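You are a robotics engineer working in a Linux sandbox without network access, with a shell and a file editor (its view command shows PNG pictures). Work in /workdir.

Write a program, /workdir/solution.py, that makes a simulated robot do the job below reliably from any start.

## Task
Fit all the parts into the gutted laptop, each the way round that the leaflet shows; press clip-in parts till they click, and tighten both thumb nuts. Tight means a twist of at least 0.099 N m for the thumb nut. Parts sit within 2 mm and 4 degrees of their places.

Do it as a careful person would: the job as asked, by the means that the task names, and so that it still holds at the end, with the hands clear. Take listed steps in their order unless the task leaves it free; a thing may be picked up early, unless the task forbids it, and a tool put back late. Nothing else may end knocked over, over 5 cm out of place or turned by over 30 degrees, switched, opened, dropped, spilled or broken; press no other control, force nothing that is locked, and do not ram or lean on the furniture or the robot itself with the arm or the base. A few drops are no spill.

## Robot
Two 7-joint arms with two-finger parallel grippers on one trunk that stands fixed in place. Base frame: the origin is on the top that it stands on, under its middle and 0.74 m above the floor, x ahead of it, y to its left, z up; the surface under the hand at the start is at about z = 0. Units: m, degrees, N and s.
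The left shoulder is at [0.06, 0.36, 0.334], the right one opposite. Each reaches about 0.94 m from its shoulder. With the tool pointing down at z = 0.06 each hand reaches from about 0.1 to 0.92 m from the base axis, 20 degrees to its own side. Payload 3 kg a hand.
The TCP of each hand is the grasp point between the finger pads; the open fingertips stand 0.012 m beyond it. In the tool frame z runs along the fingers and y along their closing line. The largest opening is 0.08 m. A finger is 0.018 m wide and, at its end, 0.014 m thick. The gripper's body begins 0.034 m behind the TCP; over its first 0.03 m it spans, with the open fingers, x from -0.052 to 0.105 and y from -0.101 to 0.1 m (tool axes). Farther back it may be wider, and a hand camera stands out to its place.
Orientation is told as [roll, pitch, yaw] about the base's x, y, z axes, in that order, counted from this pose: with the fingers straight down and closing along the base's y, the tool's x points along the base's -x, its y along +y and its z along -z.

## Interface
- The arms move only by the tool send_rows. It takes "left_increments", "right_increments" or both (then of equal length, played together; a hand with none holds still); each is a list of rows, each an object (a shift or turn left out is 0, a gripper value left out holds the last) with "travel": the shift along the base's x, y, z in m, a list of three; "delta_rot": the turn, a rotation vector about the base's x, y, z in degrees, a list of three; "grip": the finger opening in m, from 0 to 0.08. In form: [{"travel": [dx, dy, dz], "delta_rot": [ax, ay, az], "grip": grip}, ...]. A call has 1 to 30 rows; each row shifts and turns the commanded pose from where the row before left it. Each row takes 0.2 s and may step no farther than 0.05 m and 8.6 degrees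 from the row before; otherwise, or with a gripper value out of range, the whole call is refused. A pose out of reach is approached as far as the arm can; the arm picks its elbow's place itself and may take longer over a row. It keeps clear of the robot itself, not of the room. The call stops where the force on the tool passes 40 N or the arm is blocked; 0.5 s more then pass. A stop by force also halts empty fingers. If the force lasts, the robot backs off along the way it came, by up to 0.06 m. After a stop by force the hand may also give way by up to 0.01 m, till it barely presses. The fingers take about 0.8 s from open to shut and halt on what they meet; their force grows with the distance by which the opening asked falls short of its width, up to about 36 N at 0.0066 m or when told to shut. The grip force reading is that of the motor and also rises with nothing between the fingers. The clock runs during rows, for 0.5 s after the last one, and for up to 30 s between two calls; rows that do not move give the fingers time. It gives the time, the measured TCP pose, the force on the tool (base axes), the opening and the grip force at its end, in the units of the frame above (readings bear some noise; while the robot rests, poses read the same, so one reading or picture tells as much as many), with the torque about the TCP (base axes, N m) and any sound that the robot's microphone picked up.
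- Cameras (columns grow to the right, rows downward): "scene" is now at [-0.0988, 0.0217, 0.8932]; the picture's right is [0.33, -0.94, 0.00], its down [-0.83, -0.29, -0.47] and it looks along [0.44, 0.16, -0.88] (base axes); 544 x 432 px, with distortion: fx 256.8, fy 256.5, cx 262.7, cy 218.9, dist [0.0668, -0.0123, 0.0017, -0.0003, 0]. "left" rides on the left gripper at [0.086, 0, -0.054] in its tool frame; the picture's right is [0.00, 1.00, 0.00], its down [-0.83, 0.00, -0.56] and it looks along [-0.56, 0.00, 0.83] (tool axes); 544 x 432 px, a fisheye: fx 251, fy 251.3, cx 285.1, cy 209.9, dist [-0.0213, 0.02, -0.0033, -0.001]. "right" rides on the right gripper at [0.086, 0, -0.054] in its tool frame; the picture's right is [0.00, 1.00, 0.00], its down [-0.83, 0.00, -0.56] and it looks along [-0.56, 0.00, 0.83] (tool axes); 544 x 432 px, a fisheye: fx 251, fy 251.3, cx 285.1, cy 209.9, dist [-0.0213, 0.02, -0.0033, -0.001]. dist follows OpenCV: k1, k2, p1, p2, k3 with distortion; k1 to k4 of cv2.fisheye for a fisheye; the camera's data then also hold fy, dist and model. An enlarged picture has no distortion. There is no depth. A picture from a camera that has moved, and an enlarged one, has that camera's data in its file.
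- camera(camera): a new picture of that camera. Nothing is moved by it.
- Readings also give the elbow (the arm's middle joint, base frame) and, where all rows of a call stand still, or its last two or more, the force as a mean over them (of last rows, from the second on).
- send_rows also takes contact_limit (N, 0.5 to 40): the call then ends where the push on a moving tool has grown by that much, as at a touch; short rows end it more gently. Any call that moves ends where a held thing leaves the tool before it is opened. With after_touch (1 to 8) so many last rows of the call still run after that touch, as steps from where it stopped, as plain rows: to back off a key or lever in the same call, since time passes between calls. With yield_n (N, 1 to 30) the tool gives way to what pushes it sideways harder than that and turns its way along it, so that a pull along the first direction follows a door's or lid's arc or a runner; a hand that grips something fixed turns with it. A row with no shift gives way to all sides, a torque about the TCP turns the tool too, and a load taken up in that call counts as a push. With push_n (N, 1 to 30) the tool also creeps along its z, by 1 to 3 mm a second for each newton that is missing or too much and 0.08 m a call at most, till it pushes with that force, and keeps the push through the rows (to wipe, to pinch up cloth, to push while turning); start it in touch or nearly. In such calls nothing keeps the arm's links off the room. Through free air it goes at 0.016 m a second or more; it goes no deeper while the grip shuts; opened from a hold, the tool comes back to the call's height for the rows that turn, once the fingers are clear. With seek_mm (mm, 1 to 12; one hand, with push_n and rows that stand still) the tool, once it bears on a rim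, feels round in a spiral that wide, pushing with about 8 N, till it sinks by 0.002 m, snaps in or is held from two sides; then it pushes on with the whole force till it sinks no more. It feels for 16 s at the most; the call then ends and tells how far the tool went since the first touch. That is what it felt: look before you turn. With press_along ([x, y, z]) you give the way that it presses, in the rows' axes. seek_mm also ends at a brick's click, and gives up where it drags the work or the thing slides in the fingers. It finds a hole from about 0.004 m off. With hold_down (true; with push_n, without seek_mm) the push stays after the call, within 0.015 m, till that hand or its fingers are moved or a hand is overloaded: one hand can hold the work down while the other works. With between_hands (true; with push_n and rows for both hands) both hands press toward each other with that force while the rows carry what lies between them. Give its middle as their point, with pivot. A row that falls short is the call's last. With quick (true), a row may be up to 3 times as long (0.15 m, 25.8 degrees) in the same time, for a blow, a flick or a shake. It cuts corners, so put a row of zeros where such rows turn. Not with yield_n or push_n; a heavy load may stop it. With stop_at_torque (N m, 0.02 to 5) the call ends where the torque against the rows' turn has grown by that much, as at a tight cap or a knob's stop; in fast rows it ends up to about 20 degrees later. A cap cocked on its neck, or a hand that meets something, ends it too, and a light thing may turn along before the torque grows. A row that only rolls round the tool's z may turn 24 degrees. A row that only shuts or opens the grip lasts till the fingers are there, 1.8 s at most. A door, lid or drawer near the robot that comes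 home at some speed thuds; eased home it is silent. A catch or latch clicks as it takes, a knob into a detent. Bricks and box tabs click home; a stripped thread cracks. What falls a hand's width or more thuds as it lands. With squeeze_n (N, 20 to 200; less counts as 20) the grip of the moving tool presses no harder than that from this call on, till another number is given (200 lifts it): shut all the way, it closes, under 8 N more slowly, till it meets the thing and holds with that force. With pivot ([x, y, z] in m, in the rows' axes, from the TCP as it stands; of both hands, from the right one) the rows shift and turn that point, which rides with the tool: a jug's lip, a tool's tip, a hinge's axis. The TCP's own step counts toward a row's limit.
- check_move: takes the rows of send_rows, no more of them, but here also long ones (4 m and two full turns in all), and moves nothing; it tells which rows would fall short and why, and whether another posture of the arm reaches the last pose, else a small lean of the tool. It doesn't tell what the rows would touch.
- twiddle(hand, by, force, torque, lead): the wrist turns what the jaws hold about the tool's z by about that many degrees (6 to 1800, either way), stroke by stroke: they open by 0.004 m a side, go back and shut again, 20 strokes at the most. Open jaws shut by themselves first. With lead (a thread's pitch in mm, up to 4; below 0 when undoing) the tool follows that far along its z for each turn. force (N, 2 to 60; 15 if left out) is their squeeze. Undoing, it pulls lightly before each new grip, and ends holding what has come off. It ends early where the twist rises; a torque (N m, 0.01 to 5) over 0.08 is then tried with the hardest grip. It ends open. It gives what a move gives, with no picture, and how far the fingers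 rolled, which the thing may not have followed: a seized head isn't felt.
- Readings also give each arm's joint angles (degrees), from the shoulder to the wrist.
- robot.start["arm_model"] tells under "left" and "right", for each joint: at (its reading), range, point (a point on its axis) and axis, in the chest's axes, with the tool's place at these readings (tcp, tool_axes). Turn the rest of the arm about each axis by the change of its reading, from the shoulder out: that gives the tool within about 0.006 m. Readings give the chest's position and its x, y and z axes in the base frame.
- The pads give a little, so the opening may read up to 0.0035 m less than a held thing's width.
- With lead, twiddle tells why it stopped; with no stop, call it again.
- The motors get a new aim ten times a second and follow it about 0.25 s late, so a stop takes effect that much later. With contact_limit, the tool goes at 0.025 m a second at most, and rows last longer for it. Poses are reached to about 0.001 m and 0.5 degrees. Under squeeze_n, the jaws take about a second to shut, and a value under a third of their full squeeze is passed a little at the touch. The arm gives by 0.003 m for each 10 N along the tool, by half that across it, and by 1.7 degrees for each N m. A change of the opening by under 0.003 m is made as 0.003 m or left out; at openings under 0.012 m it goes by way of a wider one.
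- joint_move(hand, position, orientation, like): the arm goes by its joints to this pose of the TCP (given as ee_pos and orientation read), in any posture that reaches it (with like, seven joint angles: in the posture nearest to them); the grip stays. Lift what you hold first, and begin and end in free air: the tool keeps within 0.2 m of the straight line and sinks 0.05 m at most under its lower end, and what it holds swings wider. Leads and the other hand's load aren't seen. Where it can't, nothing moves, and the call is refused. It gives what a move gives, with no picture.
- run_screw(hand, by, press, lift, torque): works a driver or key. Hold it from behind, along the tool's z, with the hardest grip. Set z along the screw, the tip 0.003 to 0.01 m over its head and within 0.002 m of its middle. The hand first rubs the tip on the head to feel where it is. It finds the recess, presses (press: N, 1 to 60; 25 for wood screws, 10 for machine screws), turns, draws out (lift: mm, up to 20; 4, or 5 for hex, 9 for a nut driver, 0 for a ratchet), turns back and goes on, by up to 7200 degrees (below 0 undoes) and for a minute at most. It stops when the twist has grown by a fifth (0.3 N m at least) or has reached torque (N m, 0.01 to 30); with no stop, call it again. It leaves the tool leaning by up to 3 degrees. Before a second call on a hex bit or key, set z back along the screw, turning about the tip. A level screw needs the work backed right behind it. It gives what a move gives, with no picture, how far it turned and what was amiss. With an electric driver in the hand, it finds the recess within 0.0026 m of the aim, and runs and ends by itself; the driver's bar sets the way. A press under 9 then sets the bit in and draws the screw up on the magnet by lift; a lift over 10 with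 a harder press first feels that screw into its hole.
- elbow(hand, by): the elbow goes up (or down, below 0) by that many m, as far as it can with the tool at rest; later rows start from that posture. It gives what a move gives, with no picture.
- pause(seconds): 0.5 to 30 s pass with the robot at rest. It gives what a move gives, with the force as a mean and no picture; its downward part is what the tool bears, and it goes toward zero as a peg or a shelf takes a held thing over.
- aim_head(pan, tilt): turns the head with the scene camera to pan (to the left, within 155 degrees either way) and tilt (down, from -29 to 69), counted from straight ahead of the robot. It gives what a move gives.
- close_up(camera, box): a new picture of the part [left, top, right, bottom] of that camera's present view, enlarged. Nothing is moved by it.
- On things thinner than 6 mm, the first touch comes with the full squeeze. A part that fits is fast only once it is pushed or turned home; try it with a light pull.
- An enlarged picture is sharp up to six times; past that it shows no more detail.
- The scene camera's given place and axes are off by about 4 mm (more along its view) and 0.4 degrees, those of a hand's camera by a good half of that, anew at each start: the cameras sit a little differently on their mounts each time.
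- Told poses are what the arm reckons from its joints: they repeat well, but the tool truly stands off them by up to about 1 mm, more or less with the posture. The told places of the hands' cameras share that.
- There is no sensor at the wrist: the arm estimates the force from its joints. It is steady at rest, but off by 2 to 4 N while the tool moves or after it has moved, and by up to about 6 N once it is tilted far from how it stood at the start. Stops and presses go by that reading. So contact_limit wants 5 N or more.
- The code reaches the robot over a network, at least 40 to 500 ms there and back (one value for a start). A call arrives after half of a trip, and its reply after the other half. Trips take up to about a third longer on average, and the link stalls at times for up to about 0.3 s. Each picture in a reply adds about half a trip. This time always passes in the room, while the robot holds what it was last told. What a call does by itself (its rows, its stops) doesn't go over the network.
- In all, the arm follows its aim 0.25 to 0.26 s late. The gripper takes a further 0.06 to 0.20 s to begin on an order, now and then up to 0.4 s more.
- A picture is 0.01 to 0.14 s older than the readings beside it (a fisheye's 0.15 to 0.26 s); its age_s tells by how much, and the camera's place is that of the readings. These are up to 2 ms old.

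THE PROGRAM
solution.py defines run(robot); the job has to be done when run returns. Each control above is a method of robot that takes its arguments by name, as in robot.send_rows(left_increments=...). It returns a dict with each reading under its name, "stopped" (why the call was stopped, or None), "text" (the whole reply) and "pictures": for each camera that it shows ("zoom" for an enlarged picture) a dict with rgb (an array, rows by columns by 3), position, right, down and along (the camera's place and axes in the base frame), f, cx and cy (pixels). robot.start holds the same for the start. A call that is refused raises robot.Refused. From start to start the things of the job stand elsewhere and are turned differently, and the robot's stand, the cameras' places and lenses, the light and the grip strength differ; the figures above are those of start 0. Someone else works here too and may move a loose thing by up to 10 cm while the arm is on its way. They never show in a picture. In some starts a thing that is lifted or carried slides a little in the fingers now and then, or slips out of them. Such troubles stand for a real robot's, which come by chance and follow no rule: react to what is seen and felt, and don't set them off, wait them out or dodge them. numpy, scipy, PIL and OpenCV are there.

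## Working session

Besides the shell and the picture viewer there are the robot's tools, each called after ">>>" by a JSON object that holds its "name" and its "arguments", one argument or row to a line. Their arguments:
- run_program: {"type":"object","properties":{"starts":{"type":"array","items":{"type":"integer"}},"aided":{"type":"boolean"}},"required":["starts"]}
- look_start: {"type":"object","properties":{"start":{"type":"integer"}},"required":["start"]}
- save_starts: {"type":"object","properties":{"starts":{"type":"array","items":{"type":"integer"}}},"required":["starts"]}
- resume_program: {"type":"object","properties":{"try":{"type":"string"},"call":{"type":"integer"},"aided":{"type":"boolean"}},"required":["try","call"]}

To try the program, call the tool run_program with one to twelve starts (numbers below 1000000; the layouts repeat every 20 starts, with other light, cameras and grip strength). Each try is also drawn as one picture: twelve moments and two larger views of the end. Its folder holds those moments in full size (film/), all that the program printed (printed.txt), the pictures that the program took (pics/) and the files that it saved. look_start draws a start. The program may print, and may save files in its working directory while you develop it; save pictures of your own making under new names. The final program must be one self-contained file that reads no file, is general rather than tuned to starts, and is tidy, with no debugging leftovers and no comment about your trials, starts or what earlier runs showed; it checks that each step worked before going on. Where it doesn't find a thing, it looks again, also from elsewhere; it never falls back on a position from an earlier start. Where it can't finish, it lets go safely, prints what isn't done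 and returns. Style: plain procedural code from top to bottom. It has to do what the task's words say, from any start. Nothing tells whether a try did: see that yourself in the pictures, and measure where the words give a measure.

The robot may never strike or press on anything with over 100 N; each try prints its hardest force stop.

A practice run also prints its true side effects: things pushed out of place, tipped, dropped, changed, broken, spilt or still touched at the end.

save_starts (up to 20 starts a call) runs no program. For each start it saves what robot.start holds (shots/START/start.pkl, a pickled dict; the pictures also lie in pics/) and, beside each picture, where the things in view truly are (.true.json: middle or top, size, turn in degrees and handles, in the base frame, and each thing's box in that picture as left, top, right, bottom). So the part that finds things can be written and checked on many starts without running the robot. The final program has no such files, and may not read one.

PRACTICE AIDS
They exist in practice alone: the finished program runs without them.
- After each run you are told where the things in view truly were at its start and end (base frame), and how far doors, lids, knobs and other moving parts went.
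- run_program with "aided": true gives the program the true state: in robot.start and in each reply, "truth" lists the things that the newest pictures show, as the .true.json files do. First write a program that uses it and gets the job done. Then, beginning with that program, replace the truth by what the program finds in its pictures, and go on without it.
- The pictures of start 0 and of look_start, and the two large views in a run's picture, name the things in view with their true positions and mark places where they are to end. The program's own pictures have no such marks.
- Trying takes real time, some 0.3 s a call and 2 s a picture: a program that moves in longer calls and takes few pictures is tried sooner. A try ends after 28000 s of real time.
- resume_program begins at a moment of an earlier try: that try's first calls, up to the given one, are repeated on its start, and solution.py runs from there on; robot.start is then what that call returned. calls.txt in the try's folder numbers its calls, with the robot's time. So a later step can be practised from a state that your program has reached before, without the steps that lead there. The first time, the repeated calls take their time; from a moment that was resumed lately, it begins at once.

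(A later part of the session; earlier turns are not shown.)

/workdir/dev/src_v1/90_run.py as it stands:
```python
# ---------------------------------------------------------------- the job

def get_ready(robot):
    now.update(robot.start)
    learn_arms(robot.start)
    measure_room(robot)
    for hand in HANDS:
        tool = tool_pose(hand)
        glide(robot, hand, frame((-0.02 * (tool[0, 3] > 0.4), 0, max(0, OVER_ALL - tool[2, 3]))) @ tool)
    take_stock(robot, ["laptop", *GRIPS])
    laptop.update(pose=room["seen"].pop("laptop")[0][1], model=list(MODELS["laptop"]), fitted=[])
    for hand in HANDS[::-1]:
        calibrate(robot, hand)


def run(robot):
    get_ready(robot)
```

```bash
cd /workdir && cat src/60_locating.py src/90_run.py
```

```text
# ---------------------------------------------------------------- where the things are

laptop = {"fitted": [], "lost": False, "slid": np.zeros(3)}     # also its pose, and its relief seen from above
seen = {}       # for each kind of part, where loose ones seem to be, the surest first: (score, pose)
DRIFT = doubt(0.25, 0.2, 0.05, 0.08)        # what a move of the arm adds to the doubt about a thing's pose


def moved(model, pose, sharp=True):
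    return [dict(shape, rim=shape["rim"] @ pose[:2, :2].T + pose[:2, 3], low=shape["low"] + pose[2, 3],
                 high=shape["high"] + pose[2, 3], sharp=shape["sharp"] and sharp) for shape in model]


def corners(model):
    return np.vstack([np.c_[shape["rim"], np.full(len(shape["rim"]), shape[level])]
                      for shape in model for level in ("low", "high")])


def levelled(pose, level):
    return flat(pose[0, 3], pose[1, 3], level, heading(pose))


def tilt(pose):
    return np.degrees(np.arccos(min(1, abs(pose[2, 2]))))


def within(kind, pose, point, margin=0.0):
    rim = MODELS[kind][0]["rim"]
    return (np.abs(carry(inv(pose), point)[..., :2]) < rim.max(0) + margin).all(-1)


def in_laptop(point, margin=0.0):
    return "pose" in laptop and within("laptop", laptop["pose"], point, margin)


def add_to_laptop(shapes):
    """Let the laptop's model grow by what has been fitted."""
    MODELS["laptop"] = MODELS["laptop"] + shapes
    laptop["relief"] = np.maximum(paint(MODELS["laptop"], lambda p: p[..., :2] / MM + 200, (400, 400))[1], 0)


def ground_at(points):
    """The height of the table, or of the laptop and its fitted parts, under each point."""
    return sample(laptop["relief"], carry(inv(laptop["pose"]), points)[:, :2] / MM + 200, cv2.INTER_NEAREST)[:, 0]


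def could_lie(kind, pose):
    """Whether a loose part can be here: on the table, and not in the place of a fitted twin."""
    twins = [laptop["pose"] @ place for name, place in laptop["fitted"] if name == kind]
    return pose[0, 3] > room["front"] - 0.02 and room_gap(pose[None, :3, 3])[0] > 0 \
        and all(apart(pose, twin) > 0.015 for twin in twins)


def with_backdrop(view):
    """Note with the view how the laptop alone would look in it."""
    if "backdrop" not in view:
        view["backdrop"] = paint(MODELS["laptop"], lambda p: project(view, carry(laptop["pose"], p)),
                                 view["hidden"].shape)[0]
        view["expected"] = dict(view, rgb=view["backdrop"] / arms[view["hand"]]["gain"], maps={})
    return view


def outline_fit(kind, pose, view, aslant):
    """Fit a thing roughly, lying level or perhaps on something: (share of its edges found, pose)."""
    reach = max(3 * MM, radius(MODELS[kind]) / 20)
    level, _, share = fit(MODELS[kind], pose, doubt(4, 5, 4 if kind == "main board" else 0.5, 6), view, reach)
    tried = [(share, level)]
    if aslant and share < 0.7:
        for x, y in ((0, 0), (12, 0), (-12, 0), (0, 12), (0, -12)):
            tilted, _, share = fit(MODELS[kind], pose @ frame(axes=turn(x, y)), doubt(4, 5, 8, 6), view, reach)
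            tried.append((share - 0.05, tilted))
    return max(tried, key=lambda t: t[0])


def sightings(kind, views, near, reach):
    """Where the views show a loose thing of this kind, on the table or in the laptop, surest first: (score, pose)."""
    level = max(near[2, 3], 0) if near is not None else TRAY if kind in CARDS else 5 * MM * (kind == "main board")
    found = []
    for view, inside in itertools.product(views, (False, True)):
        start = flat(*(view["point"] if near is None else near[:3, 3])[:2], TRAY if inside else level, -90)
        if not inside or in_laptop(start[:3, 3], reach):
            for score, pose in search(kind, view, start, reach, 40 if kind == "laptop" else 180)[:12]:
                if could_lie(kind, pose) and in_laptop(pose[:3, 3]) == inside:
                    usual = search(kind, with_backdrop(view)["expected"], pose, 4 * MM, 5) if inside else []
                    found.append((score - (usual[0][0] if usual else 0), pose, view))
    checked = []
    for rank, (score, pose, view) in enumerate(sorted(found, key=lambda f: -f[0])[:12]):
        share, pose = outline_fit(kind, pose, view, rank < 3 and "pose" in laptop)
        checked.append((score * share, pose))
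    distinct = []
    for score, pose in sorted(checked, key=lambda f: -f[0]):
        if score > 0.15 and all(apart(pose, better) > 0.015 for _, better in distinct):
            distinct.append((score, pose))
    return distinct


def find_leaflet():
    """Find the leaflet's foot: a strip of light paper, as long as the sheet is wide, with bare table before it."""
    found, bright = [], [np.float32(view["rgb"] @ arms[view["hand"]]["gain"] > 3 * 135) for view in room["views"]]
    for yaw in range(-110, -69):
        axes = flat(room["back"] - 0.26, (room["left"] + room["right"]) / 2, 0, yaw)
        ground = carry(axes, np.dstack(np.meshgrid(np.arange(-1, 1, 0.003), np.arange(-0.2, 0.2, 0.003), 0)))
        table, paper, count = 0, 0, 0.01
        for view, light in zip(room["views"], bright):
            pixels = project(view, ground)
            shown = sample(1 - view["hidden"], pixels, cv2.INTER_NEAREST) * (ground[..., 0] < room["back"] - 0.05)
            table = np.maximum(table, shown * sample(likeness(view, TABLE), pixels / 2))
            paper, count = paper + shown * sample(light, pixels), count + shown
        strip = int(LEAFLET / 0.003), 3
        score = cv2.blur(table, strip)[:-3] * cv2.blur(paper / count * (1 - table), strip)[3:]
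        row, column = np.unravel_index(score.argmax(), score.shape)
        found.append((score.max(), flat(*ground[row + 2, column], yaw)))
    score, foot = max(found, key=lambda f: f[0])
    if score < 0.15:
        raise Trouble("the leaflet is not in sight")
    room["leaflet"] = foot


def take_stock(robot, kinds, turned=0):
    """Survey the table and note where the things of these kinds seem to be."""
    survey(robot, turned)
    if "leaflet" not in room:
        find_leaflet()
    larger = []
    for kind in sorted(kinds, key=lambda k: -radius(MODELS[k])):
        found = [(score * (0.4 if any(within(*thing, pose[:3, 3]) for thing in larger) else 1), pose)
                 for score, pose in sightings(kind, room["views"], None, 0.25)]
        seen[kind] = sorted(found, key=lambda f: -f[0])[:4]
        larger += [(kind, pose) for _, pose in seen[kind][:1] if kind != "laptop"]


def settle(kind, pose, view):
    """Fit a loose thing closely; where it seems to lie flat on the table or on the tray, use that knowledge."""
    model, eye = MODELS[kind], view["pose"][:3, 3]
    pose, spread, share = fit(model, pose, doubt(3, 4, 3, 4), view, 2.5 * MM)
    tried, top = [(share - 0.2, (pose, spread, share))], carry(pose, (0, 0, model[0]["high"]))
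    levels = [] if in_laptop(pose[:3, 3]) else [0, TRAY] if kind in CARDS else [0]
    for level in np.add(levels, arms[view["hand"]]["level"]):
        x, y, _ = eye + (top - eye) * (eye[2] - level - model[0]["high"]) / (eye[2] - top[2])
        found = fit(model, flat(x, y, level, heading(pose)), doubt(1.5, 0.35, 0.15, 2), view, 1.2 * MM)
        tried.append((found[2] - 0.02 * abs(pose[2, 3] - level) / (MM + 2 * np.sqrt(spread[2, 2])), found))
    return max(tried, key=lambda t: t[0])[1]


def look_over(robot, point, height, reach, turned=0):
    """A view of a point from above, by the handier arm that can get there; None if neither can."""
    for hand in sorted(HANDS, key=lambda h: strain(h, point)):
        try:
            overlook(robot, hand, point, height, turned)
            return picture_of(robot, hand, point, reach)
        except Trouble as trouble:
            print(f"Looking with the other hand: {trouble}.")
    return None


def strain(hand, point):
    return abs(norm(arms[hand]["points"][0, :2] - point[:2]) - 0.46) + 0.08 * arms[hand]["parked"]


def locate(robot, kind):
    """Find a loose part from close by: where it was last seen, and failing that anywhere on the table."""
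    for turned in (None, 90, -90):
        if turned is not None:
            print(f"Looking all over the table for the {kind}.")
            take_stock(robot, [kind], turned)
        while seen[kind]:
            near = seen[kind].pop(0)[1]
            for aside, height in ((0, 0.2), (100, 0.16)):
                view = look_over(robot, near[:3, 3], height, 0.16, aside)
                found = sightings(kind, [with_backdrop(view)], near, 0.13) if view else []
                good = [pose for score, pose in found if score > max(0.28, 0.7 * found[0][0])]
                if good:
                    pose = min(good, key=lambda p: apart(p, near))
                    seen[kind] = [(1, pose)] + [(s, p) for s, p in seen[kind] if apart(p, pose) > 0.015]
                    return settle(kind, pose, view)[0], view
    raise Trouble(f"the {kind} is nowhere to be seen")


def find_laptop(robot):
    """Find the laptop anew, by its rim and by whatever is fitted in it; give the view of it."""
    for turned in (0, 90, -90):
        view = look_over(robot, laptop["pose"][:3, 3], OVER_ALL, 0.3, turned)
        found = search("laptop", view, levelled(laptop["pose"], 0), 0.13, 40)[:3] + [(0, laptop["pose"])] if view else []
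        for _, pose in found:
            pose = fit(MODELS["laptop"], pose, doubt(8, 3, 0.3, 3), view, 9 * MM)[0]
            pose, _, share = fit(MODELS["laptop"], pose, doubt(3, 2, 0.3, 1), view, 2.5 * MM)
            if share > 0.5:
                laptop.update(pose=pose, lost=False)
                return view
    raise Trouble("the laptop is not to be found")


def measure_laptop(view, spread, covered=()):
    """Correct the laptop's pose by a view in which it should be near where it was; give the covariance."""
    reach = 2 * np.sqrt(spread[0, 0]) + 0.6 * MM
    pose, unsure, share = fit(MODELS["laptop"] + list(covered), laptop["pose"], spread, view, reach)
    laptop["lost"] = share < 0.35
    if laptop["lost"]:
        raise Trouble("the laptop is not where it was")
    laptop["pose"] = pose
    return unsure


def calibrate(robot, hand):
    """View the laptop from several sides, feel its floor, and work out how the camera truly sits on the hand."""
    spots = carry(laptop["pose"], np.array([(85, -70, 0), (85, 35, 0), (-15, 35, 0), (-44, -70, 0)]) * MM)
    spot = min(spots, key=lambda point: strain(hand, point) + (not reachable(hand, upright(*point[:2], 0.02, 0))) / 10)
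    plain, place, views = bearing_of(hand, spot), laptop["pose"], []
    for aside, height, ahead in ((0, 0.25, 0.05), (30, 0.15, 0.06), (80, 0.09, -0.02), (150, 0.12, -0.04),
                                 (-40, 0.12, -0.05), (-160, 0.12, -0.04), (-80, 0.09, -0.02), (0, 0.075, 0)):
        pose = upright(*carry(flat(*spot[:2], height, plain + aside), (-ahead, 0, 0)), plain + aside)
        if reachable(hand, pose):
            go(robot, hand, [pose])
            views.append(picture_of(robot, hand, spot, 0.16))
    above = go(robot, hand, [upright(*spot[:2], CRUISE, plain + aside) for aside in (0, 45, -45, 90, -90)])
    grip(robot, hand, 0)
    floor = raised(above, 10 * MM + TIP - CRUISE)
    glide(robot, hand, raised(floor, 0.022))
    level = lower(robot, hand, raised(floor, -4 * MM), steer=False) - 4 * MM
    glide(robot, hand, above)
    grip(robot, hand, 0.08)
    views.append(picture_of(robot, hand, spot, 0.16))
    place, mount, laptop["lost"] = levelled(place, level), np.eye(4), True
    if abs(level) > 3 * MM:
        raise Trouble(f"the {hand} hand does not feel the laptop's floor")
    for spread, reach in ((doubt(6, 4, 0.4, 1), 9 * MM), (doubt(2, 2, 0.4, 0.5), 2.5 * MM), (doubt(2, 2, 0.4, 0.5), MM)):
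        measured = []
        for view in views:
            view["pose"] = view["told"] @ mount
            pose, unsure, share = fit(MODELS["laptop"], place, spread, view, reach)
            if share > 0.3:
                measured.append((view["told"], inv(view["pose"]) @ pose, inv(np.linalg.cholesky(unsure + DRIFT))))

        def misses(x):
            truly = place @ flat(x[6], x[7], 0, x[8] / DEGREE)
            return np.concatenate([x[:6] / (5 * MM, 5 * MM, 5 * MM, 0.006, 0.006, 0.006)] + [
                scale @ difference(inv(told @ nudge(x[:6]) @ relative) @ truly) for told, relative, scale in measured])

        x = least_squares(misses, np.zeros(9), loss="soft_l1", x_scale=MM).x
        place, mount = place @ flat(x[6], x[7], 0, x[8] / DEGREE), nudge(x[:6])
    if len(measured) < max(3, len(views) - 2) or share < 0.3:
        raise Trouble(f"the {hand} camera does not see the laptop where it was")
    arms[hand].update(mount=mount, level=level, true=True)
    laptop.update(pose=place, lost=False)
# ---------------------------------------------------------------- the job

TRIES = 7


def look_round(robot):
    """Measure the room, lift the hands over everything, and find the laptop and the parts."""
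    measure_room(robot)
    for hand in HANDS:
        tool = tool_pose(hand)
        glide(robot, hand, frame((-0.02 * (tool[0, 3] > 0.4), 0, max(0, OVER_ALL - tool[2, 3]))) @ tool)
    take_stock(robot, ["laptop", *GRIPS], 90 * ("laptop" in seen))
    if not seen["laptop"]:
        raise Trouble("the laptop is not in sight")
    laptop["pose"] = seen["laptop"][0][1]
    seen["cooling fan"] += [(0, levelled(pose, 0)) for _, pose in seen["main board"][:1]]
    add_to_laptop([])


def take(robot, kind, seat):
    """Find the part and pick it up in a grip that suits its seat, moving it out of a corner first if need be."""
    for bother in (6, 10, 15, 25):
        part, view = locate(robot, kind)
        options, rough = seatings(kind, seat, laptop["pose"]), for_either_hand(rough_grips(kind))
        least, among = options[0][0], in_laptop(part[:3, 3], 0.03)
        cost, hand, pose, hold = best_plan(kind, variants(kind, part), narrowed(kind, options) if among else options, view)
        if cost > least + bother:
            fetch = best_plan(kind, [part], narrowed(kind, rough) if among else rough, view, cost - least - bother)
            hand, pose, hold = fetch[1:] if fetch[1] else (hand, pose, hold)
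        if not hand:
            draw_out(robot, kind, part)
        elif hold["exact"]:
            pick(robot, hand, kind, pose, hold)
            return hand
        else:
            place = clear_place(robot, hand, kind, hold, options)
            pick(robot, hand, kind, pose, hold)
            lay_down(robot, hand, place @ hold["tool"])
    raise Trouble(f"the {kind} cannot be brought within a good grip")


def bring(robot, kind, seat):
    """Take a part and leave it in its seat; a nut is screwed down at once."""
    options = seatings(kind, seat, laptop["pose"])
    if not options or options[0][0] > 5 and not step["failed"]:
        slide_laptop(robot, seats()[len(laptop["fitted"]):][:4])
    if not seatings(kind, seat, laptop["pose"]):
        raise Trouble(f"no hand reaches the place of the {kind}")
    hand = take(robot, kind, seat)
    step.update(heard=len(sounds), pressed=0, tight=False, over=0)
    if kind == "thumb nut":
        left = set_in(robot, hand, raised(seat, 3 * MM), 4 * MM) + 3 * MM
        step["hand"] = hand
        step["tight"] = screw_down(robot, hand, left)
    else:
        left = set_in(robot, hand, seat, arms[hand]["load"]["early"] + (4.5 * MM if kind in CLIP_IN else 1.5 * MM))
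        step.update(hand=hand, over=min(left, 2 * MM) * (kind in CLIP_IN))
        let_go(robot, hand, 1.2 * MM if kind in HEMMED_IN else 3 * MM)


def fit_part(robot, kind, seat):
    """Bring a part to its seat unless it lies there already, see that it lies right, and make it fast."""
    if not step["hand"]:
        bring(robot, kind, seat)
    place = inspect(robot, step["hand"], kind, seat, step["over"])
    if place is None and (snapped(step["heard"]) and kind in CLIP_IN or step["tight"]):
        place = seat
    if place is None or step["pressed"] > 2:
        step["hand"] = None
        seen[kind].insert(0, (1, laptop["pose"] @ seat))
        raise Trouble(f"the {kind} does not lie right in its place")
    if kind == "thumb nut":
        step["tight"] = step["tight"] and place[2, 3] < seat[2, 3] + 1.5 * MM or tighten_again(robot, seat, place)
        home = step["tight"]
    else:
        step["pressed"] += 1
        home = kind == "heat sink" and place[2, 3] < seat[2, 3] + 1.5 * MM or press(robot, kind, levelled(place, seat[2, 3]))
    if not home:
        raise Trouble(f"the {kind} does not go home")
    laptop["fitted"].append((kind, levelled(place, seat[2, 3])))
    add_to_laptop(moved(MODELS[kind], laptop["fitted"][-1][1]))


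def recover(robot):
    """Put back what is still held, note where a part that slipped out has fallen, and lift the hands."""
    for hand in HANDS:
        load = arms[hand]["load"]
        if holding(hand):
            lay_down(robot, hand, load["home"])
        elif load:
            fallen, arms[hand]["load"] = tool_pose(hand) @ load["pose"], None
            if load["exact"] and norm((fallen - laptop["pose"] @ step["seat"])[:3, 3]) < 0.025:
                step["hand"] = hand
            else:
                seen[load["kind"]].insert(0, (1, levelled(fallen, 0)))
        rise(robot, hand)
    if laptop["lost"]:
        find_laptop(robot)


def persist(robot, tries, action, *arguments):
    """Try an action till it works, putting things in order before each try; tell whether it worked."""
    for _ in range(tries):
        try:
            recover(robot)
            action(robot, *arguments)
            return True
        except Trouble as trouble:
            print(f"Trouble: {trouble}.")
    return False


def seats():
    return [(kind, frame(np.array(foot) * MM)) for kind, *foot in STEPS]


def get_ready(robot):
    now.update(robot.start)
    learn_arms(robot.start)
    return persist(robot, 2, look_round) and sum(persist(robot, 3, calibrate, hand) for hand in HANDS[::-1]) > 0


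def do_step(robot, kind, seat):
    step.update(seat=seat, failed=[], hand=None, heard=len(sounds), pressed=0, tight=False, over=0)
    return persist(robot, TRIES, fit_part, kind, seat)


def run(robot):
    if get_ready(robot):
        for kind, seat in seats():
            if not do_step(robot, kind, seat):
                break
    for hand in HANDS:
        if not persist(robot, 2, park, hand) and arms[hand]["load"]:
            lower(robot, hand, at_height(tool_pose(hand), TIP))
            let_go(robot, hand, 4 * MM)
    for kind, _ in seats()[len(laptop["fitted"]):]:
        print(f"Not done: the {kind}.")
```

```bash
cd /workdir && cat src/70_handling.py
```

```text
# ---------------------------------------------------------------- choosing how to take a part

step = {"failed": []}       # the step in hand: the tool's poses that failed, who has put the part in its seat


def spare_depth(kind, tip):
    """By how much fingertips may stay over their aim and still hold the part."""
    return min(4, SIDES.get(kind, MODELS[kind][0]["high"] / MM) - tip - 1) * MM


def grips(kind):
    """Each way to hold a part while it is fitted: the tool's pose on the part, the width, how early to let go."""
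    leans = (0,) if kind == "thumb nut" else (0, 15, -15) if kind in CARDS else (0, 15, -15, 28)
    for rank, (x, y, line, width, tip, early) in enumerate(GRIPS[kind]):
        for flip, lean in itertools.product((0, 180), leans):
            tool = flat(x * MM, y * MM, tip * MM, flip + 90 * (line == "x"))
            yield {"cost": 2 * min(rank, 1) + rank / 2 + abs(lean) / 5, "exact": True, "early": early * MM,
                   "tool": tool @ tips_at(4 * MM * np.sign(lean), 0, 0, 0, lean), "spare": spare_depth(kind, tip),
                   "width": width * MM, "opening": (width + (8 if kind == "main board" else 12)) * MM}


def rough_grips(kind):
    """Ways to hold a part just to move it: leaning, by its very end, or with one finger sweeping it to the other."""
    for x, y, wide, deep, tip in HANDLES[kind]:
        small, thin = max(wide, deep) < 21 and len(HANDLES[kind]) == 1, kind in CARDS
        for yaw, lean, (along, aside) in itertools.product(
                range(0, 360, 15), (0, 15, -15) if thin else (0, 15, -15, 28, -24, -33, 38, 46),
                ((0, 0), (0.5, 0), (-0.5, 0), (1, 0), (-1, 0), (0, 0.5), (0, -0.5), (0, 1), (0, -1))):
            length, width = np.abs(turn(z=yaw)[:2, :2]) @ (wide, deep) * MM
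            askew = 0 if kind in ROUND else 45 - abs(yaw % 90 - 45)
            reach = length / 2 - (0.012 if length > 0.06 else 2 * MM if lean or thin else -2 * MM)
            if kind in ROUND:
                width, reach = wide * MM, 3 * MM
            if width < 0.069 and not (thin and aside) and askew <= (45 * small if not along else 0) + 15 * (length < 0.06):
                slack = abs(aside) * (0.068 - width)
                tool = flat(x * MM, y * MM, tip * MM, yaw) @ tips_at(
                    along * reach + 4 * MM * np.sign(lean), np.sign(aside) * slack / 2, 0, 0, lean)
                yield {"cost": abs(lean) / 10 + 3 * along ** 2 + 4 * abs(aside) + askew / 10, "exact": False,
                       "tool": tool, "spare": spare_depth(kind, tip), "width": width, "opening": width + 0.012 + slack}


def touches(kind, leans):
    """Ways to set the shut fingertips on a thing's top."""
    x, y, top, wide, deep = np.array(TOPS[kind]) * MM
    for yaw, lean, dx, dy in itertools.product(range(0, 360, 30), leans, (0, 1, -1), (0, 1, -1)):
        yield {"cost": abs(lean) / 8 + 3 * abs(dx) + 3 * abs(dy), "spare": 0, "opening": 0,
               "tool": tips_at(x + dx * wide, y + dy * deep, top, yaw, lean)}


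def for_either_hand(holds):
    return sorted(((hold["cost"] + 0.5 * arms[hand]["parked"], hand, hold) for hold in holds for hand in HANDS),
                  key=lambda option: option[0])


def narrowed(kind, options):
    """The same options for a part that lies among other things, with the fingers barely open as well."""
    margin = (2.4 if kind in HEMMED_IN else 4) * MM
    narrow = [(cost + 1.5, hand, dict(hold, opening=hold["width"] + margin)) for cost, hand, hold in options
              if hold["opening"] < hold["width"] + 0.013]
    return sorted(options + narrow, key=lambda option: option[0])


def variants(kind, pose):
    return [pose @ flat(0, 0, 0, spin) for spin in range(0, 360, ALIKE_AFTER.get(kind, 360))]


def undersides(tool, opening):
    """Points under the open fingertips, and under the hand's body where that comes as low."""
    tips = [(x, side * (opening / 2 + y), TIP) for x in (-0.008, 0, 0.008) for y in (0, 0.004, 0.008, 0.013)
            for side in (1, -1)]
    body = carry(tool, HAND_BALLS[:8, :3])[:, None] + HAND_BALLS[:8, 3, None, None] * np.array(
        [(0, 0, -1), (0.7, 0, -0.7), (-0.7, 0, -0.7), (0, 0.7, -0.7), (0, -0.7, -0.7)])
    return np.vstack([carry(tool, tips), body.reshape(-1, 3)])


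def effort(hand, pose, hover, opening):
    """How awkward it is to come down to a pose; infinite where the hand cannot."""
    gap = hand_gap(pose, opening)
    joints = next(postures(hand, hover, then=pose, spare=0), None) if gap > 0 else None
    if joints is None:
        return np.inf
    return abs(joints[4]) / 50 + max(0, 50 - joints[3]) / 10 + max(0, joints[3] - 160) / 8 + abs(joints[6] + 45) / 300 \
        + max(0, 8 - gap / MM)


def has_failed(tool):
    misses = [difference(inv(tool) @ failed) for failed in step["failed"]]
    return sum(norm(miss[:3]) < 6 * MM and norm(miss[3:]) < 0.2 for miss in misses)


def hindrance(kind, part, hold, view):
    """The cost of what is under the hand in a grip, as far as it is known or seen, and of earlier failures there."""
    tool = part @ hold["tool"]
    points = undersides(tool, hold["opening"])
    blocked = (ground_at(points) + laptop["pose"][2, 3] - points[:, 2])[in_laptop(points)].max(initial=0)
    cost = blocked / MM + 10 * (blocked > hold["spare"] + MM) + 4 * has_failed(tool)
    low = points[(points[:, 2] < 0.018) & ~within(kind, part, points, 3 * MM)]
    if view and len(low) and part[2, 3] < 5 * MM:
        bare = sample(likeness(view, TABLE), project(view, low * (1, 1, 0)) / 2, outside=0.5)
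        cost += 0.8 * np.sum(1 - np.minimum(1, 2 * bare))
    return cost


def seatings(kind, seat, pose):
    """The grips with which each hand can set the part in its seat, with the laptop at this pose: (cost, hand, grip)."""
    found = []
    for cost, hand, hold in for_either_hand(grips(kind)):
        tool = pose @ seat @ hold["tool"]
        cost += effort(hand, tool, at_height(tool, CRUISE), hold["width"] + 4 * MM) + 3 * has_failed(tool)
        if np.isfinite(cost) and arms[hand]["true"]:
            found.append((cost, hand, hold))
    return sorted(found, key=lambda option: option[0])


def has_way(hand, tool):
    return any(route(hand, REST, joints, arms[other(hand)]["resting"])
               for joints in postures(hand, backed(tool, CRUISE), then=tool))


def best_plan(kind, parts, options, view=None, limit=np.inf):
    """The cheapest of the options (cost, hand, grip) on any of the part's like poses: (cost, hand, part, grip)."""
    best = limit, None, None, None
    for (cost, hand, hold), part in itertools.product(options, parts):
        tool = part @ hold["tool"]
        if cost < best[0] - 0.3:
            cost += hindrance(kind, part, hold, view)
        if cost < best[0] - 0.3:
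            cost += effort(hand, tool, backed(tool, CRUISE), hold["opening"])
        if cost < best[0] - 0.3 and has_way(hand, tool):
            best = cost, hand, part, hold
    return best


def clear_place(robot, hand, kind, hold, options):
    """A pose on the bare table where this hand can lay the part, and from which it can then be fitted."""
    centre = corners(MODELS[kind]).mean(0) * (1, 1, 0)
    size = norm((corners(MODELS[kind]) - centre)[:, :2], axis=1).max() + 0.025
    middle = np.mean([arms[h]["points"][0, 1] for h in (hand, options[0][1])])
    areas = [np.array([0.38, y, 0]) for y in np.arange(room["right"] + 0.2, room["left"] - 0.15, 0.2)]
    for area in sorted(areas, key=lambda a: abs(a[1] - middle)):
        if in_laptop(area):
            continue
        view = look_over(robot, area, OVER_ALL, 0.3)
        if not view:
            continue
        grid = np.dstack(np.meshgrid(*[np.arange(-0.25, 0.25, 0.004)] * 2, 0)) + area
        bare = sample(np.uint8((likeness(view, TABLE) > 0.3) & (view["hidden"][::2, ::2] == 0)), project(view, grid) / 2)
        away = 0.004 * cv2.distanceTransform(np.pad(cv2.medianBlur(bare, 3), 1), cv2.DIST_L2, 3)[1:-1, 1:-1]
        spots = grid[::7, ::7][away[::7, ::7] > size]
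        spots = sorted(spots[room_gap(spots + (0, 0, 0.03)) > size + 0.05], key=lambda s: norm(s - area))
        for spot, yaw in itertools.product(spots[:40], range(0, 360, 45)):
            place = flat(spot[0], spot[1], arms[hand]["level"], yaw) @ frame(-centre)
            if best_plan(kind, [place], [(0, hand, hold)], view, 3)[1] \
                    and best_plan(kind, [place], options, view, options[0][0] + 3)[1]:
                return place
    raise Trouble(f"there is no room to lay the {kind} down")


# ---------------------------------------------------------------- taking and setting down a part

def view_of(robot, hand, kind, pose):
    middle = carry(pose, corners(MODELS[kind]).mean(0))
    return with_backdrop(picture_of(robot, hand, middle, 1.15 * radius(MODELS[kind]) + 0.012))


def pick(robot, hand, kind, part, hold):
    """Look at the part from above and from the grip's own side, close on it, and lift it."""
    def aim(height):
        tool = part @ hold["tool"]
        return backed(tool, tool[2, 3] + height)

    hover = backed(aim(0), CRUISE + 0.01)
    go(robot, hand, [at_height(hover @ frame((-ahead, 0, 0)), hover[2, 3]) for ahead in (0.06, 0.03, 0, -0.03)])
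    grip(robot, hand, hold["opening"] + 0.02)
    view = view_of(robot, hand, kind, part)
    part, spread, share = settle(kind, part, view)
    if share < 0.35 or not search(kind, view, part, 2 * MM, 2):
        raise Trouble(f"the {kind} is not where it was")
    step["failed"].append(aim(0))
    go(robot, hand, [backed(aim(0), CRUISE)], aim(0))
    glide(robot, hand, aim(0.026), pace=0.015)
    lower(robot, hand, aim(0.016), 10 * MM)
    part, spread, share = fit(MODELS[kind], part, spread + DRIFT, view_of(robot, hand, kind, part), 1.5 * MM)
    if share < 0.3 and hold["exact"]:
        raise Trouble(f"the {kind} is not where it was")
    grip(robot, hand, hold["opening"])
    if lower(robot, hand, aim(0), 3.5 * MM) > hold["spare"]:
        raise Trouble(f"the fingers met something on their way to the {kind}")
    grip(robot, hand, hold["width"] + 1.5 * MM)
    grip(robot, hand, hold["width"] - 2 * MM)
    gap = grip(robot, hand, 0)
    if gap < 5 * MM or hold["exact"] and not -4.5 * MM < gap - hold["width"] < 1.5 * MM:
        grip(robot, hand, hold["opening"])
        raise Trouble(f"the fingers did not close on the {kind}")
    in_hand = inv(tool_pose(hand)) @ part
    rim = carry(in_hand, corners(MODELS[kind]))
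    rim = rim[np.argmax(rim @ np.array(list(itertools.product((-1, 1), repeat=3))).T, axis=0)]
    arms[hand]["load"] = dict(hold, kind=kind, taken=in_hand, pose=in_hand, home=tool_pose(hand), gap=gap,
                              balls=np.c_[rim, np.full(8, 4 * MM)])
    seen[kind].pop(0)
    glide(robot, hand, backed(tool_pose(hand), tool_pose(hand)[2, 3] + 0.012), pace=0.004)
    rise(robot, hand)
    check_load(robot, hand)
    step["failed"].pop()


def play(in_hand, *sigmas):
    """The covariance of a held part's pose, from millimetres and degrees along the tool's axes at the fingertips."""
    back, arm = in_hand[:3, :3].T, np.cross(np.eye(3), in_hand[:3, 3] - (0, 0, TIP))
    change = np.block([[back, -back @ arm], [0 * back, back]]) * np.multiply(sigmas, [MM] * 3 + [DEGREE] * 3)
    return change @ change.T


def holding(hand):
    load = arms[hand]["load"]
    return load is not None and now[hand + "_finger_gap"] > max(2 * MM, load["gap"] - (4 * MM if load["exact"] else 1))


def check_load(robot, hand):
    """See how the part sits in the fingers: as it was taken, shifted by their closing, or slid."""
    load, tool = arms[hand]["load"], tool_pose(hand)
    if not holding(hand):
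        raise Trouble(f"the {load['kind']} has slipped out")
    if not load["exact"]:
        return
    view, tried = view_of(robot, hand, load["kind"], tool @ load["taken"]), []
    for sigmas, reach, handicap in (((0.15, 0.3, 0.15, 0.5, 0.3, 0.4), 0.7, 0), ((0.2, 0.8, 0.4, 3, 0.5, 1.5), 2, 0.07),
                                    ((1.5, 0.8, 3, 3, 8, 1.5), 4, 0.25)):
        pose, _, share = fit(MODELS[load["kind"]], tool @ load["taken"], play(load["taken"], *sigmas), view, reach * MM)
        tried.append((share - handicap, handicap, inv(tool) @ pose))
    share, changed, load["pose"] = max(tried, key=lambda t: t[0])
    if share < 0.25 or tilt(load["tool"] @ load["pose"]) > 7:
        raise Trouble(f"the {load['kind']} has slid too far in the fingers")
    if changed:
        load["taken"] = load["pose"]


def check_laptop(robot, hand, point, spread, covered=()):
    """Measure the laptop's pose from where the hand is; give the covariance."""
    camera, load = carry(tool_pose(hand), CAMERA[:3, 3]), arms[hand]["load"]
    view = picture_of(robot, hand, point + 0.3 * (camera - point) * (1, 1, 0), 0.12)
    for shape in MODELS[load["kind"]][:3] if load else []:
        hide(view, carry(tool_pose(hand) @ load["pose"], corners([shape])), 5)
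    return measure_laptop(view, spread, covered)


def set_in(robot, hand, seat, resting):
    """Carry the held part over its seat, line it up by sight, and lower it till it rests; give how high it stays."""
    load = arms[hand]["load"]

    def aim(height):
        tool = laptop["pose"] @ seat @ inv(load["pose"])
        askew = np.degrees(np.arcsin(tool[2, 1])) * (load["kind"] in CARDS)
        return raised(tool @ frame((0, 0, TIP), turn(x=askew)) @ frame((0, 0, -TIP)), height)

    def line_up(unsure):
        check_load(robot, hand)
        return check_laptop(robot, hand, (laptop["pose"] @ seat)[:3, 3], unsure) + DRIFT

    step["failed"].append(laptop["pose"] @ seat @ load["tool"])
    go(robot, hand, [at_height(aim(0), CRUISE)], aim(0))
    unsure = line_up(doubt(1.5, 0.6, 0.15, 0.3))
    glide(robot, hand, aim(0.03), pace=0.01)
    lower(robot, hand, aim(0.022), 4 * MM)
    unsure = line_up(unsure)
    lower(robot, hand, aim(0.011), 4 * MM)
    for x, y in np.array([(0, 0), (0, 0), (0.8, 0), (-0.8, 0), (0, 0.8), (0, -0.8)]) * MM:
        unsure = line_up(unsure)
        lower(robot, hand, frame((x, y, 0)) @ aim(max(4 * MM, resting + 1.5 * MM)), 1.5 * MM)
        left = lower(robot, hand, aim(load["early"]), 1.5 * MM, steer=False) + load["early"]
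        if left < resting:
            return left
        glide(robot, hand, raised(tool_pose(hand), 0.013 - left), pace=0.004)
    raise Trouble(f"the {load['kind']} does not go into its place")


def let_go(robot, hand, room_to_open):
    grip(robot, hand, max(0.015, arms[hand]["load"]["width"] + 2 * room_to_open))
    arms[hand]["load"] = None
    glide(robot, hand, raised(tool_pose(hand), 0.018), pace=0.006)


def lay_down(robot, hand, tool):
    """Lower the held part till it stands, with the tool at this pose, and leave it there."""
    load = arms[hand]["load"]
    go(robot, hand, [backed(tool, CRUISE)], tool)
    glide(robot, hand, backed(tool, tool[2, 3] + 0.016), pace=0.01)
    lower(robot, hand, tool)
    seen[load["kind"]].insert(0, (1, tool_pose(hand) @ load["pose"]))
    let_go(robot, hand, 4 * MM)


def touch(robot, kind, pose, leans):
    """Set a hand's shut fingertips on the top of a thing: (hand, the tool's pose on the top, the force before)."""
    _, hand, _, hold = best_plan(kind, [pose], for_either_hand(touches(kind, leans)))
    if not hand:
        raise Trouble(f"no hand can touch the {kind}")
    tool = pose @ hold["tool"]
    step["failed"].append(tool)
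    go(robot, hand, [backed(tool, CRUISE)], tool)
    grip(robot, hand, 0)
    glide(robot, hand, backed(tool, tool[2, 3] + 0.014), pace=0.015)
    lower(robot, hand, backed(tool, tool[2, 3] + 6 * MM), 4 * MM)
    rest = force(hand)
    lower(robot, hand, raised(tool, -2.5 * MM), steer=False)
    return hand, tool, rest


def press(robot, kind, place):
    """Press a part in its place; tell whether it is home."""
    hand, tool, rest = touch(robot, kind, laptop["pose"] @ place, (0, 15, -15, 28))
    gap = push(robot, hand, rest, 32 if kind in CLIP_IN else 12, step["heard"]) - tool[2, 3]
    glide(robot, hand, backed(tool, tool[2, 3] + 0.02), pace=0.01)
    return snapped(step["heard"]) if kind in CLIP_IN else gap < 1.5 * MM


def drag(robot, kind, pose, shifts):
    """Bear on a thing and draw it over the table, by the first of these shifts that the hand can make."""
    hand, tool, _ = touch(robot, kind, pose, (0, 15, -15, 28, -24, -33, 38, 46))
    for shift in shifts:
        joints = solve(hand, frame(shift) @ tool, posture(hand))
        if joints is not None and min(hand_gap(frame(share * shift) @ tool, 0) for share in (0.2, 0.5, 1)) > 0:
            send(robot, hand, rows_to(hand, frame(shift) @ tool_pose(hand), 3 * MM), push_n=10, press_along=[0, 0, -1])
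            break
    glide(robot, hand, raised(tool_pose(hand), 0.012), pace=0.006)
    rise(robot, hand)


def elbow_room(points):
    """How far the nearest of these points is from the room's things and from the arms' feet."""
    feet = np.array([arms[hand]["points"][0, :2] for hand in HANDS])
    return min(room_gap(points).min(), norm(points[:, None, :2] - feet, axis=2).min() - 0.09)


def draw_out(robot, kind, part):
    """Draw a part that cannot be gripped where it lies toward the open table."""
    def crowding(shift):
        points = carry(frame(shift) @ part, corners(MODELS[kind]))
        return -elbow_room(points) - elbow_room(points.mean(0, keepdims=True)) + 0.1 * in_laptop(points, 0.01).any()

    shifts = sorted((turn(z=way) @ (0.05, 0, 0) for way in range(0, 360, 20)), key=crowding)
    drag(robot, kind, part, shifts[:6])


def slide_laptop(robot, steps):
    """Slide the laptop a little, over bare table, where that makes the seats of these steps easier to reach."""
    view, start = find_laptop(robot), laptop["pose"]
    rim = carry(start, edge_points([block(0, 0, 345, 235, 0, 0, FLOOR)])[::10, :3])

    def hardship(shift):
        swept = np.vstack([rim + share * shift for share in (0.5, 1)])
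        bare = sample(likeness(view, TABLE), project(view, swept[~in_laptop(swept, 0.008)]) / 2) if shift.any() else 1
        costs = [seatings(kind, seat, frame(shift) @ start) for kind, seat in steps]
        return sum(c[0][0] if c else 30 for c in costs) + 25 * np.sum(bare < 0.15) / len(rim) \
            + 100 * (elbow_room(rim + shift) < min(0.005, elbow_room(rim)))

    shifts = [turn(z=way) @ (SLIDE, 0, 0) - laptop["slid"] for way in range(0, 360, 30)]
    costs = [hardship(shift) if norm(shift) > 0.015 else np.inf for shift in shifts]
    if min(costs) < hardship(np.zeros(3)) - 2:
        kind, place = laptop["fitted"][0] if laptop["fitted"] else ("laptop", np.eye(4))
        laptop["lost"] = True
        drag(robot, kind, start @ place, [shifts[np.argmin(costs)]])
        find_laptop(robot)
        laptop["slid"] += (laptop["pose"][:3, 3] - start[:3, 3]) * (1, 1, 0)


def screw_down(robot, hand, left):
    """Run the nut down its stud, of which so much is left, and tighten it; tell whether the twist was reached."""
    send(robot, hand, [{"delta_rot": [0, 0, -10]}] * 9)
    arms[hand]["load"], to_go = None, 360 * (left / PITCH + 2)
    while to_go > 0 and not now["stopped"]:
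        now.update(robot.twiddle(hand=hand, by=float(np.clip(to_go, 120, 720)), lead=PITCH / MM, torque=TIGHT))
        to_go -= max(now["fingers rolled"], 120)
    reached = "torque" in str(now["stopped"])
    now.update(robot.twiddle(hand=hand, by=120, lead=PITCH / MM, torque=1.25 * TIGHT))
    glide(robot, hand, raised(tool_pose(hand), 0.018), pace=0.006)
    return reached


def tighten_again(robot, seat, place):
    """Come down over a nut that stands on its stud and go on turning it; tell whether the twist was reached."""
    nut = laptop["pose"] @ frame(place[:3, 3])
    _, hand, _, hold = best_plan("thumb nut", [nut], for_either_hand(grips("thumb nut")))
    if not hand:
        raise Trouble("no hand reaches the thumb nut")
    tool = nut @ hold["tool"]
    go(robot, hand, [at_height(tool, CRUISE)], tool)
    grip(robot, hand, hold["width"] + 8 * MM)
    lower(robot, hand, tool)
    return screw_down(robot, hand, max(0, place[2, 3] - seat[2, 3]))


def inspect(robot, hand, kind, seat, over):
    """Where the part lies in the laptop, if that is in its seat and about so far over it; else None."""
    point, expected = (laptop["pose"] @ seat)[:3, 3], raised(seat, over)
    for turned in heading(tool_pose(hand)) - bearing_of(hand, point) + np.array([0, 120]):
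        overlook(robot, hand, point, 0.1, turned)
        grip(robot, hand, 0.06)
        check_laptop(robot, hand, point, doubt(1.2, 0.6, 0.15, 0.3), moved(MODELS[kind], expected, False))
        view = view_of(robot, hand, kind, laptop["pose"] @ expected)
        tried = [fit(MODELS[kind], laptop["pose"] @ raised(expected, more), doubt(1.5, 0.7, 1.5, 2), view, 2 * MM)
                 for more in ((0, 3 * MM, 6 * MM) if kind == "thumb nut" else (0,))]
        pose, _, share = max(tried, key=lambda t: t[2] - 20 * t[0][2, 3])
        place = inv(laptop["pose"]) @ pose
        if share > 0.42 and apart(place, seat) < 1.7 * MM and abs(heading(place)) < 3.5 and tilt(place) < 6:
            return place
    return None
```

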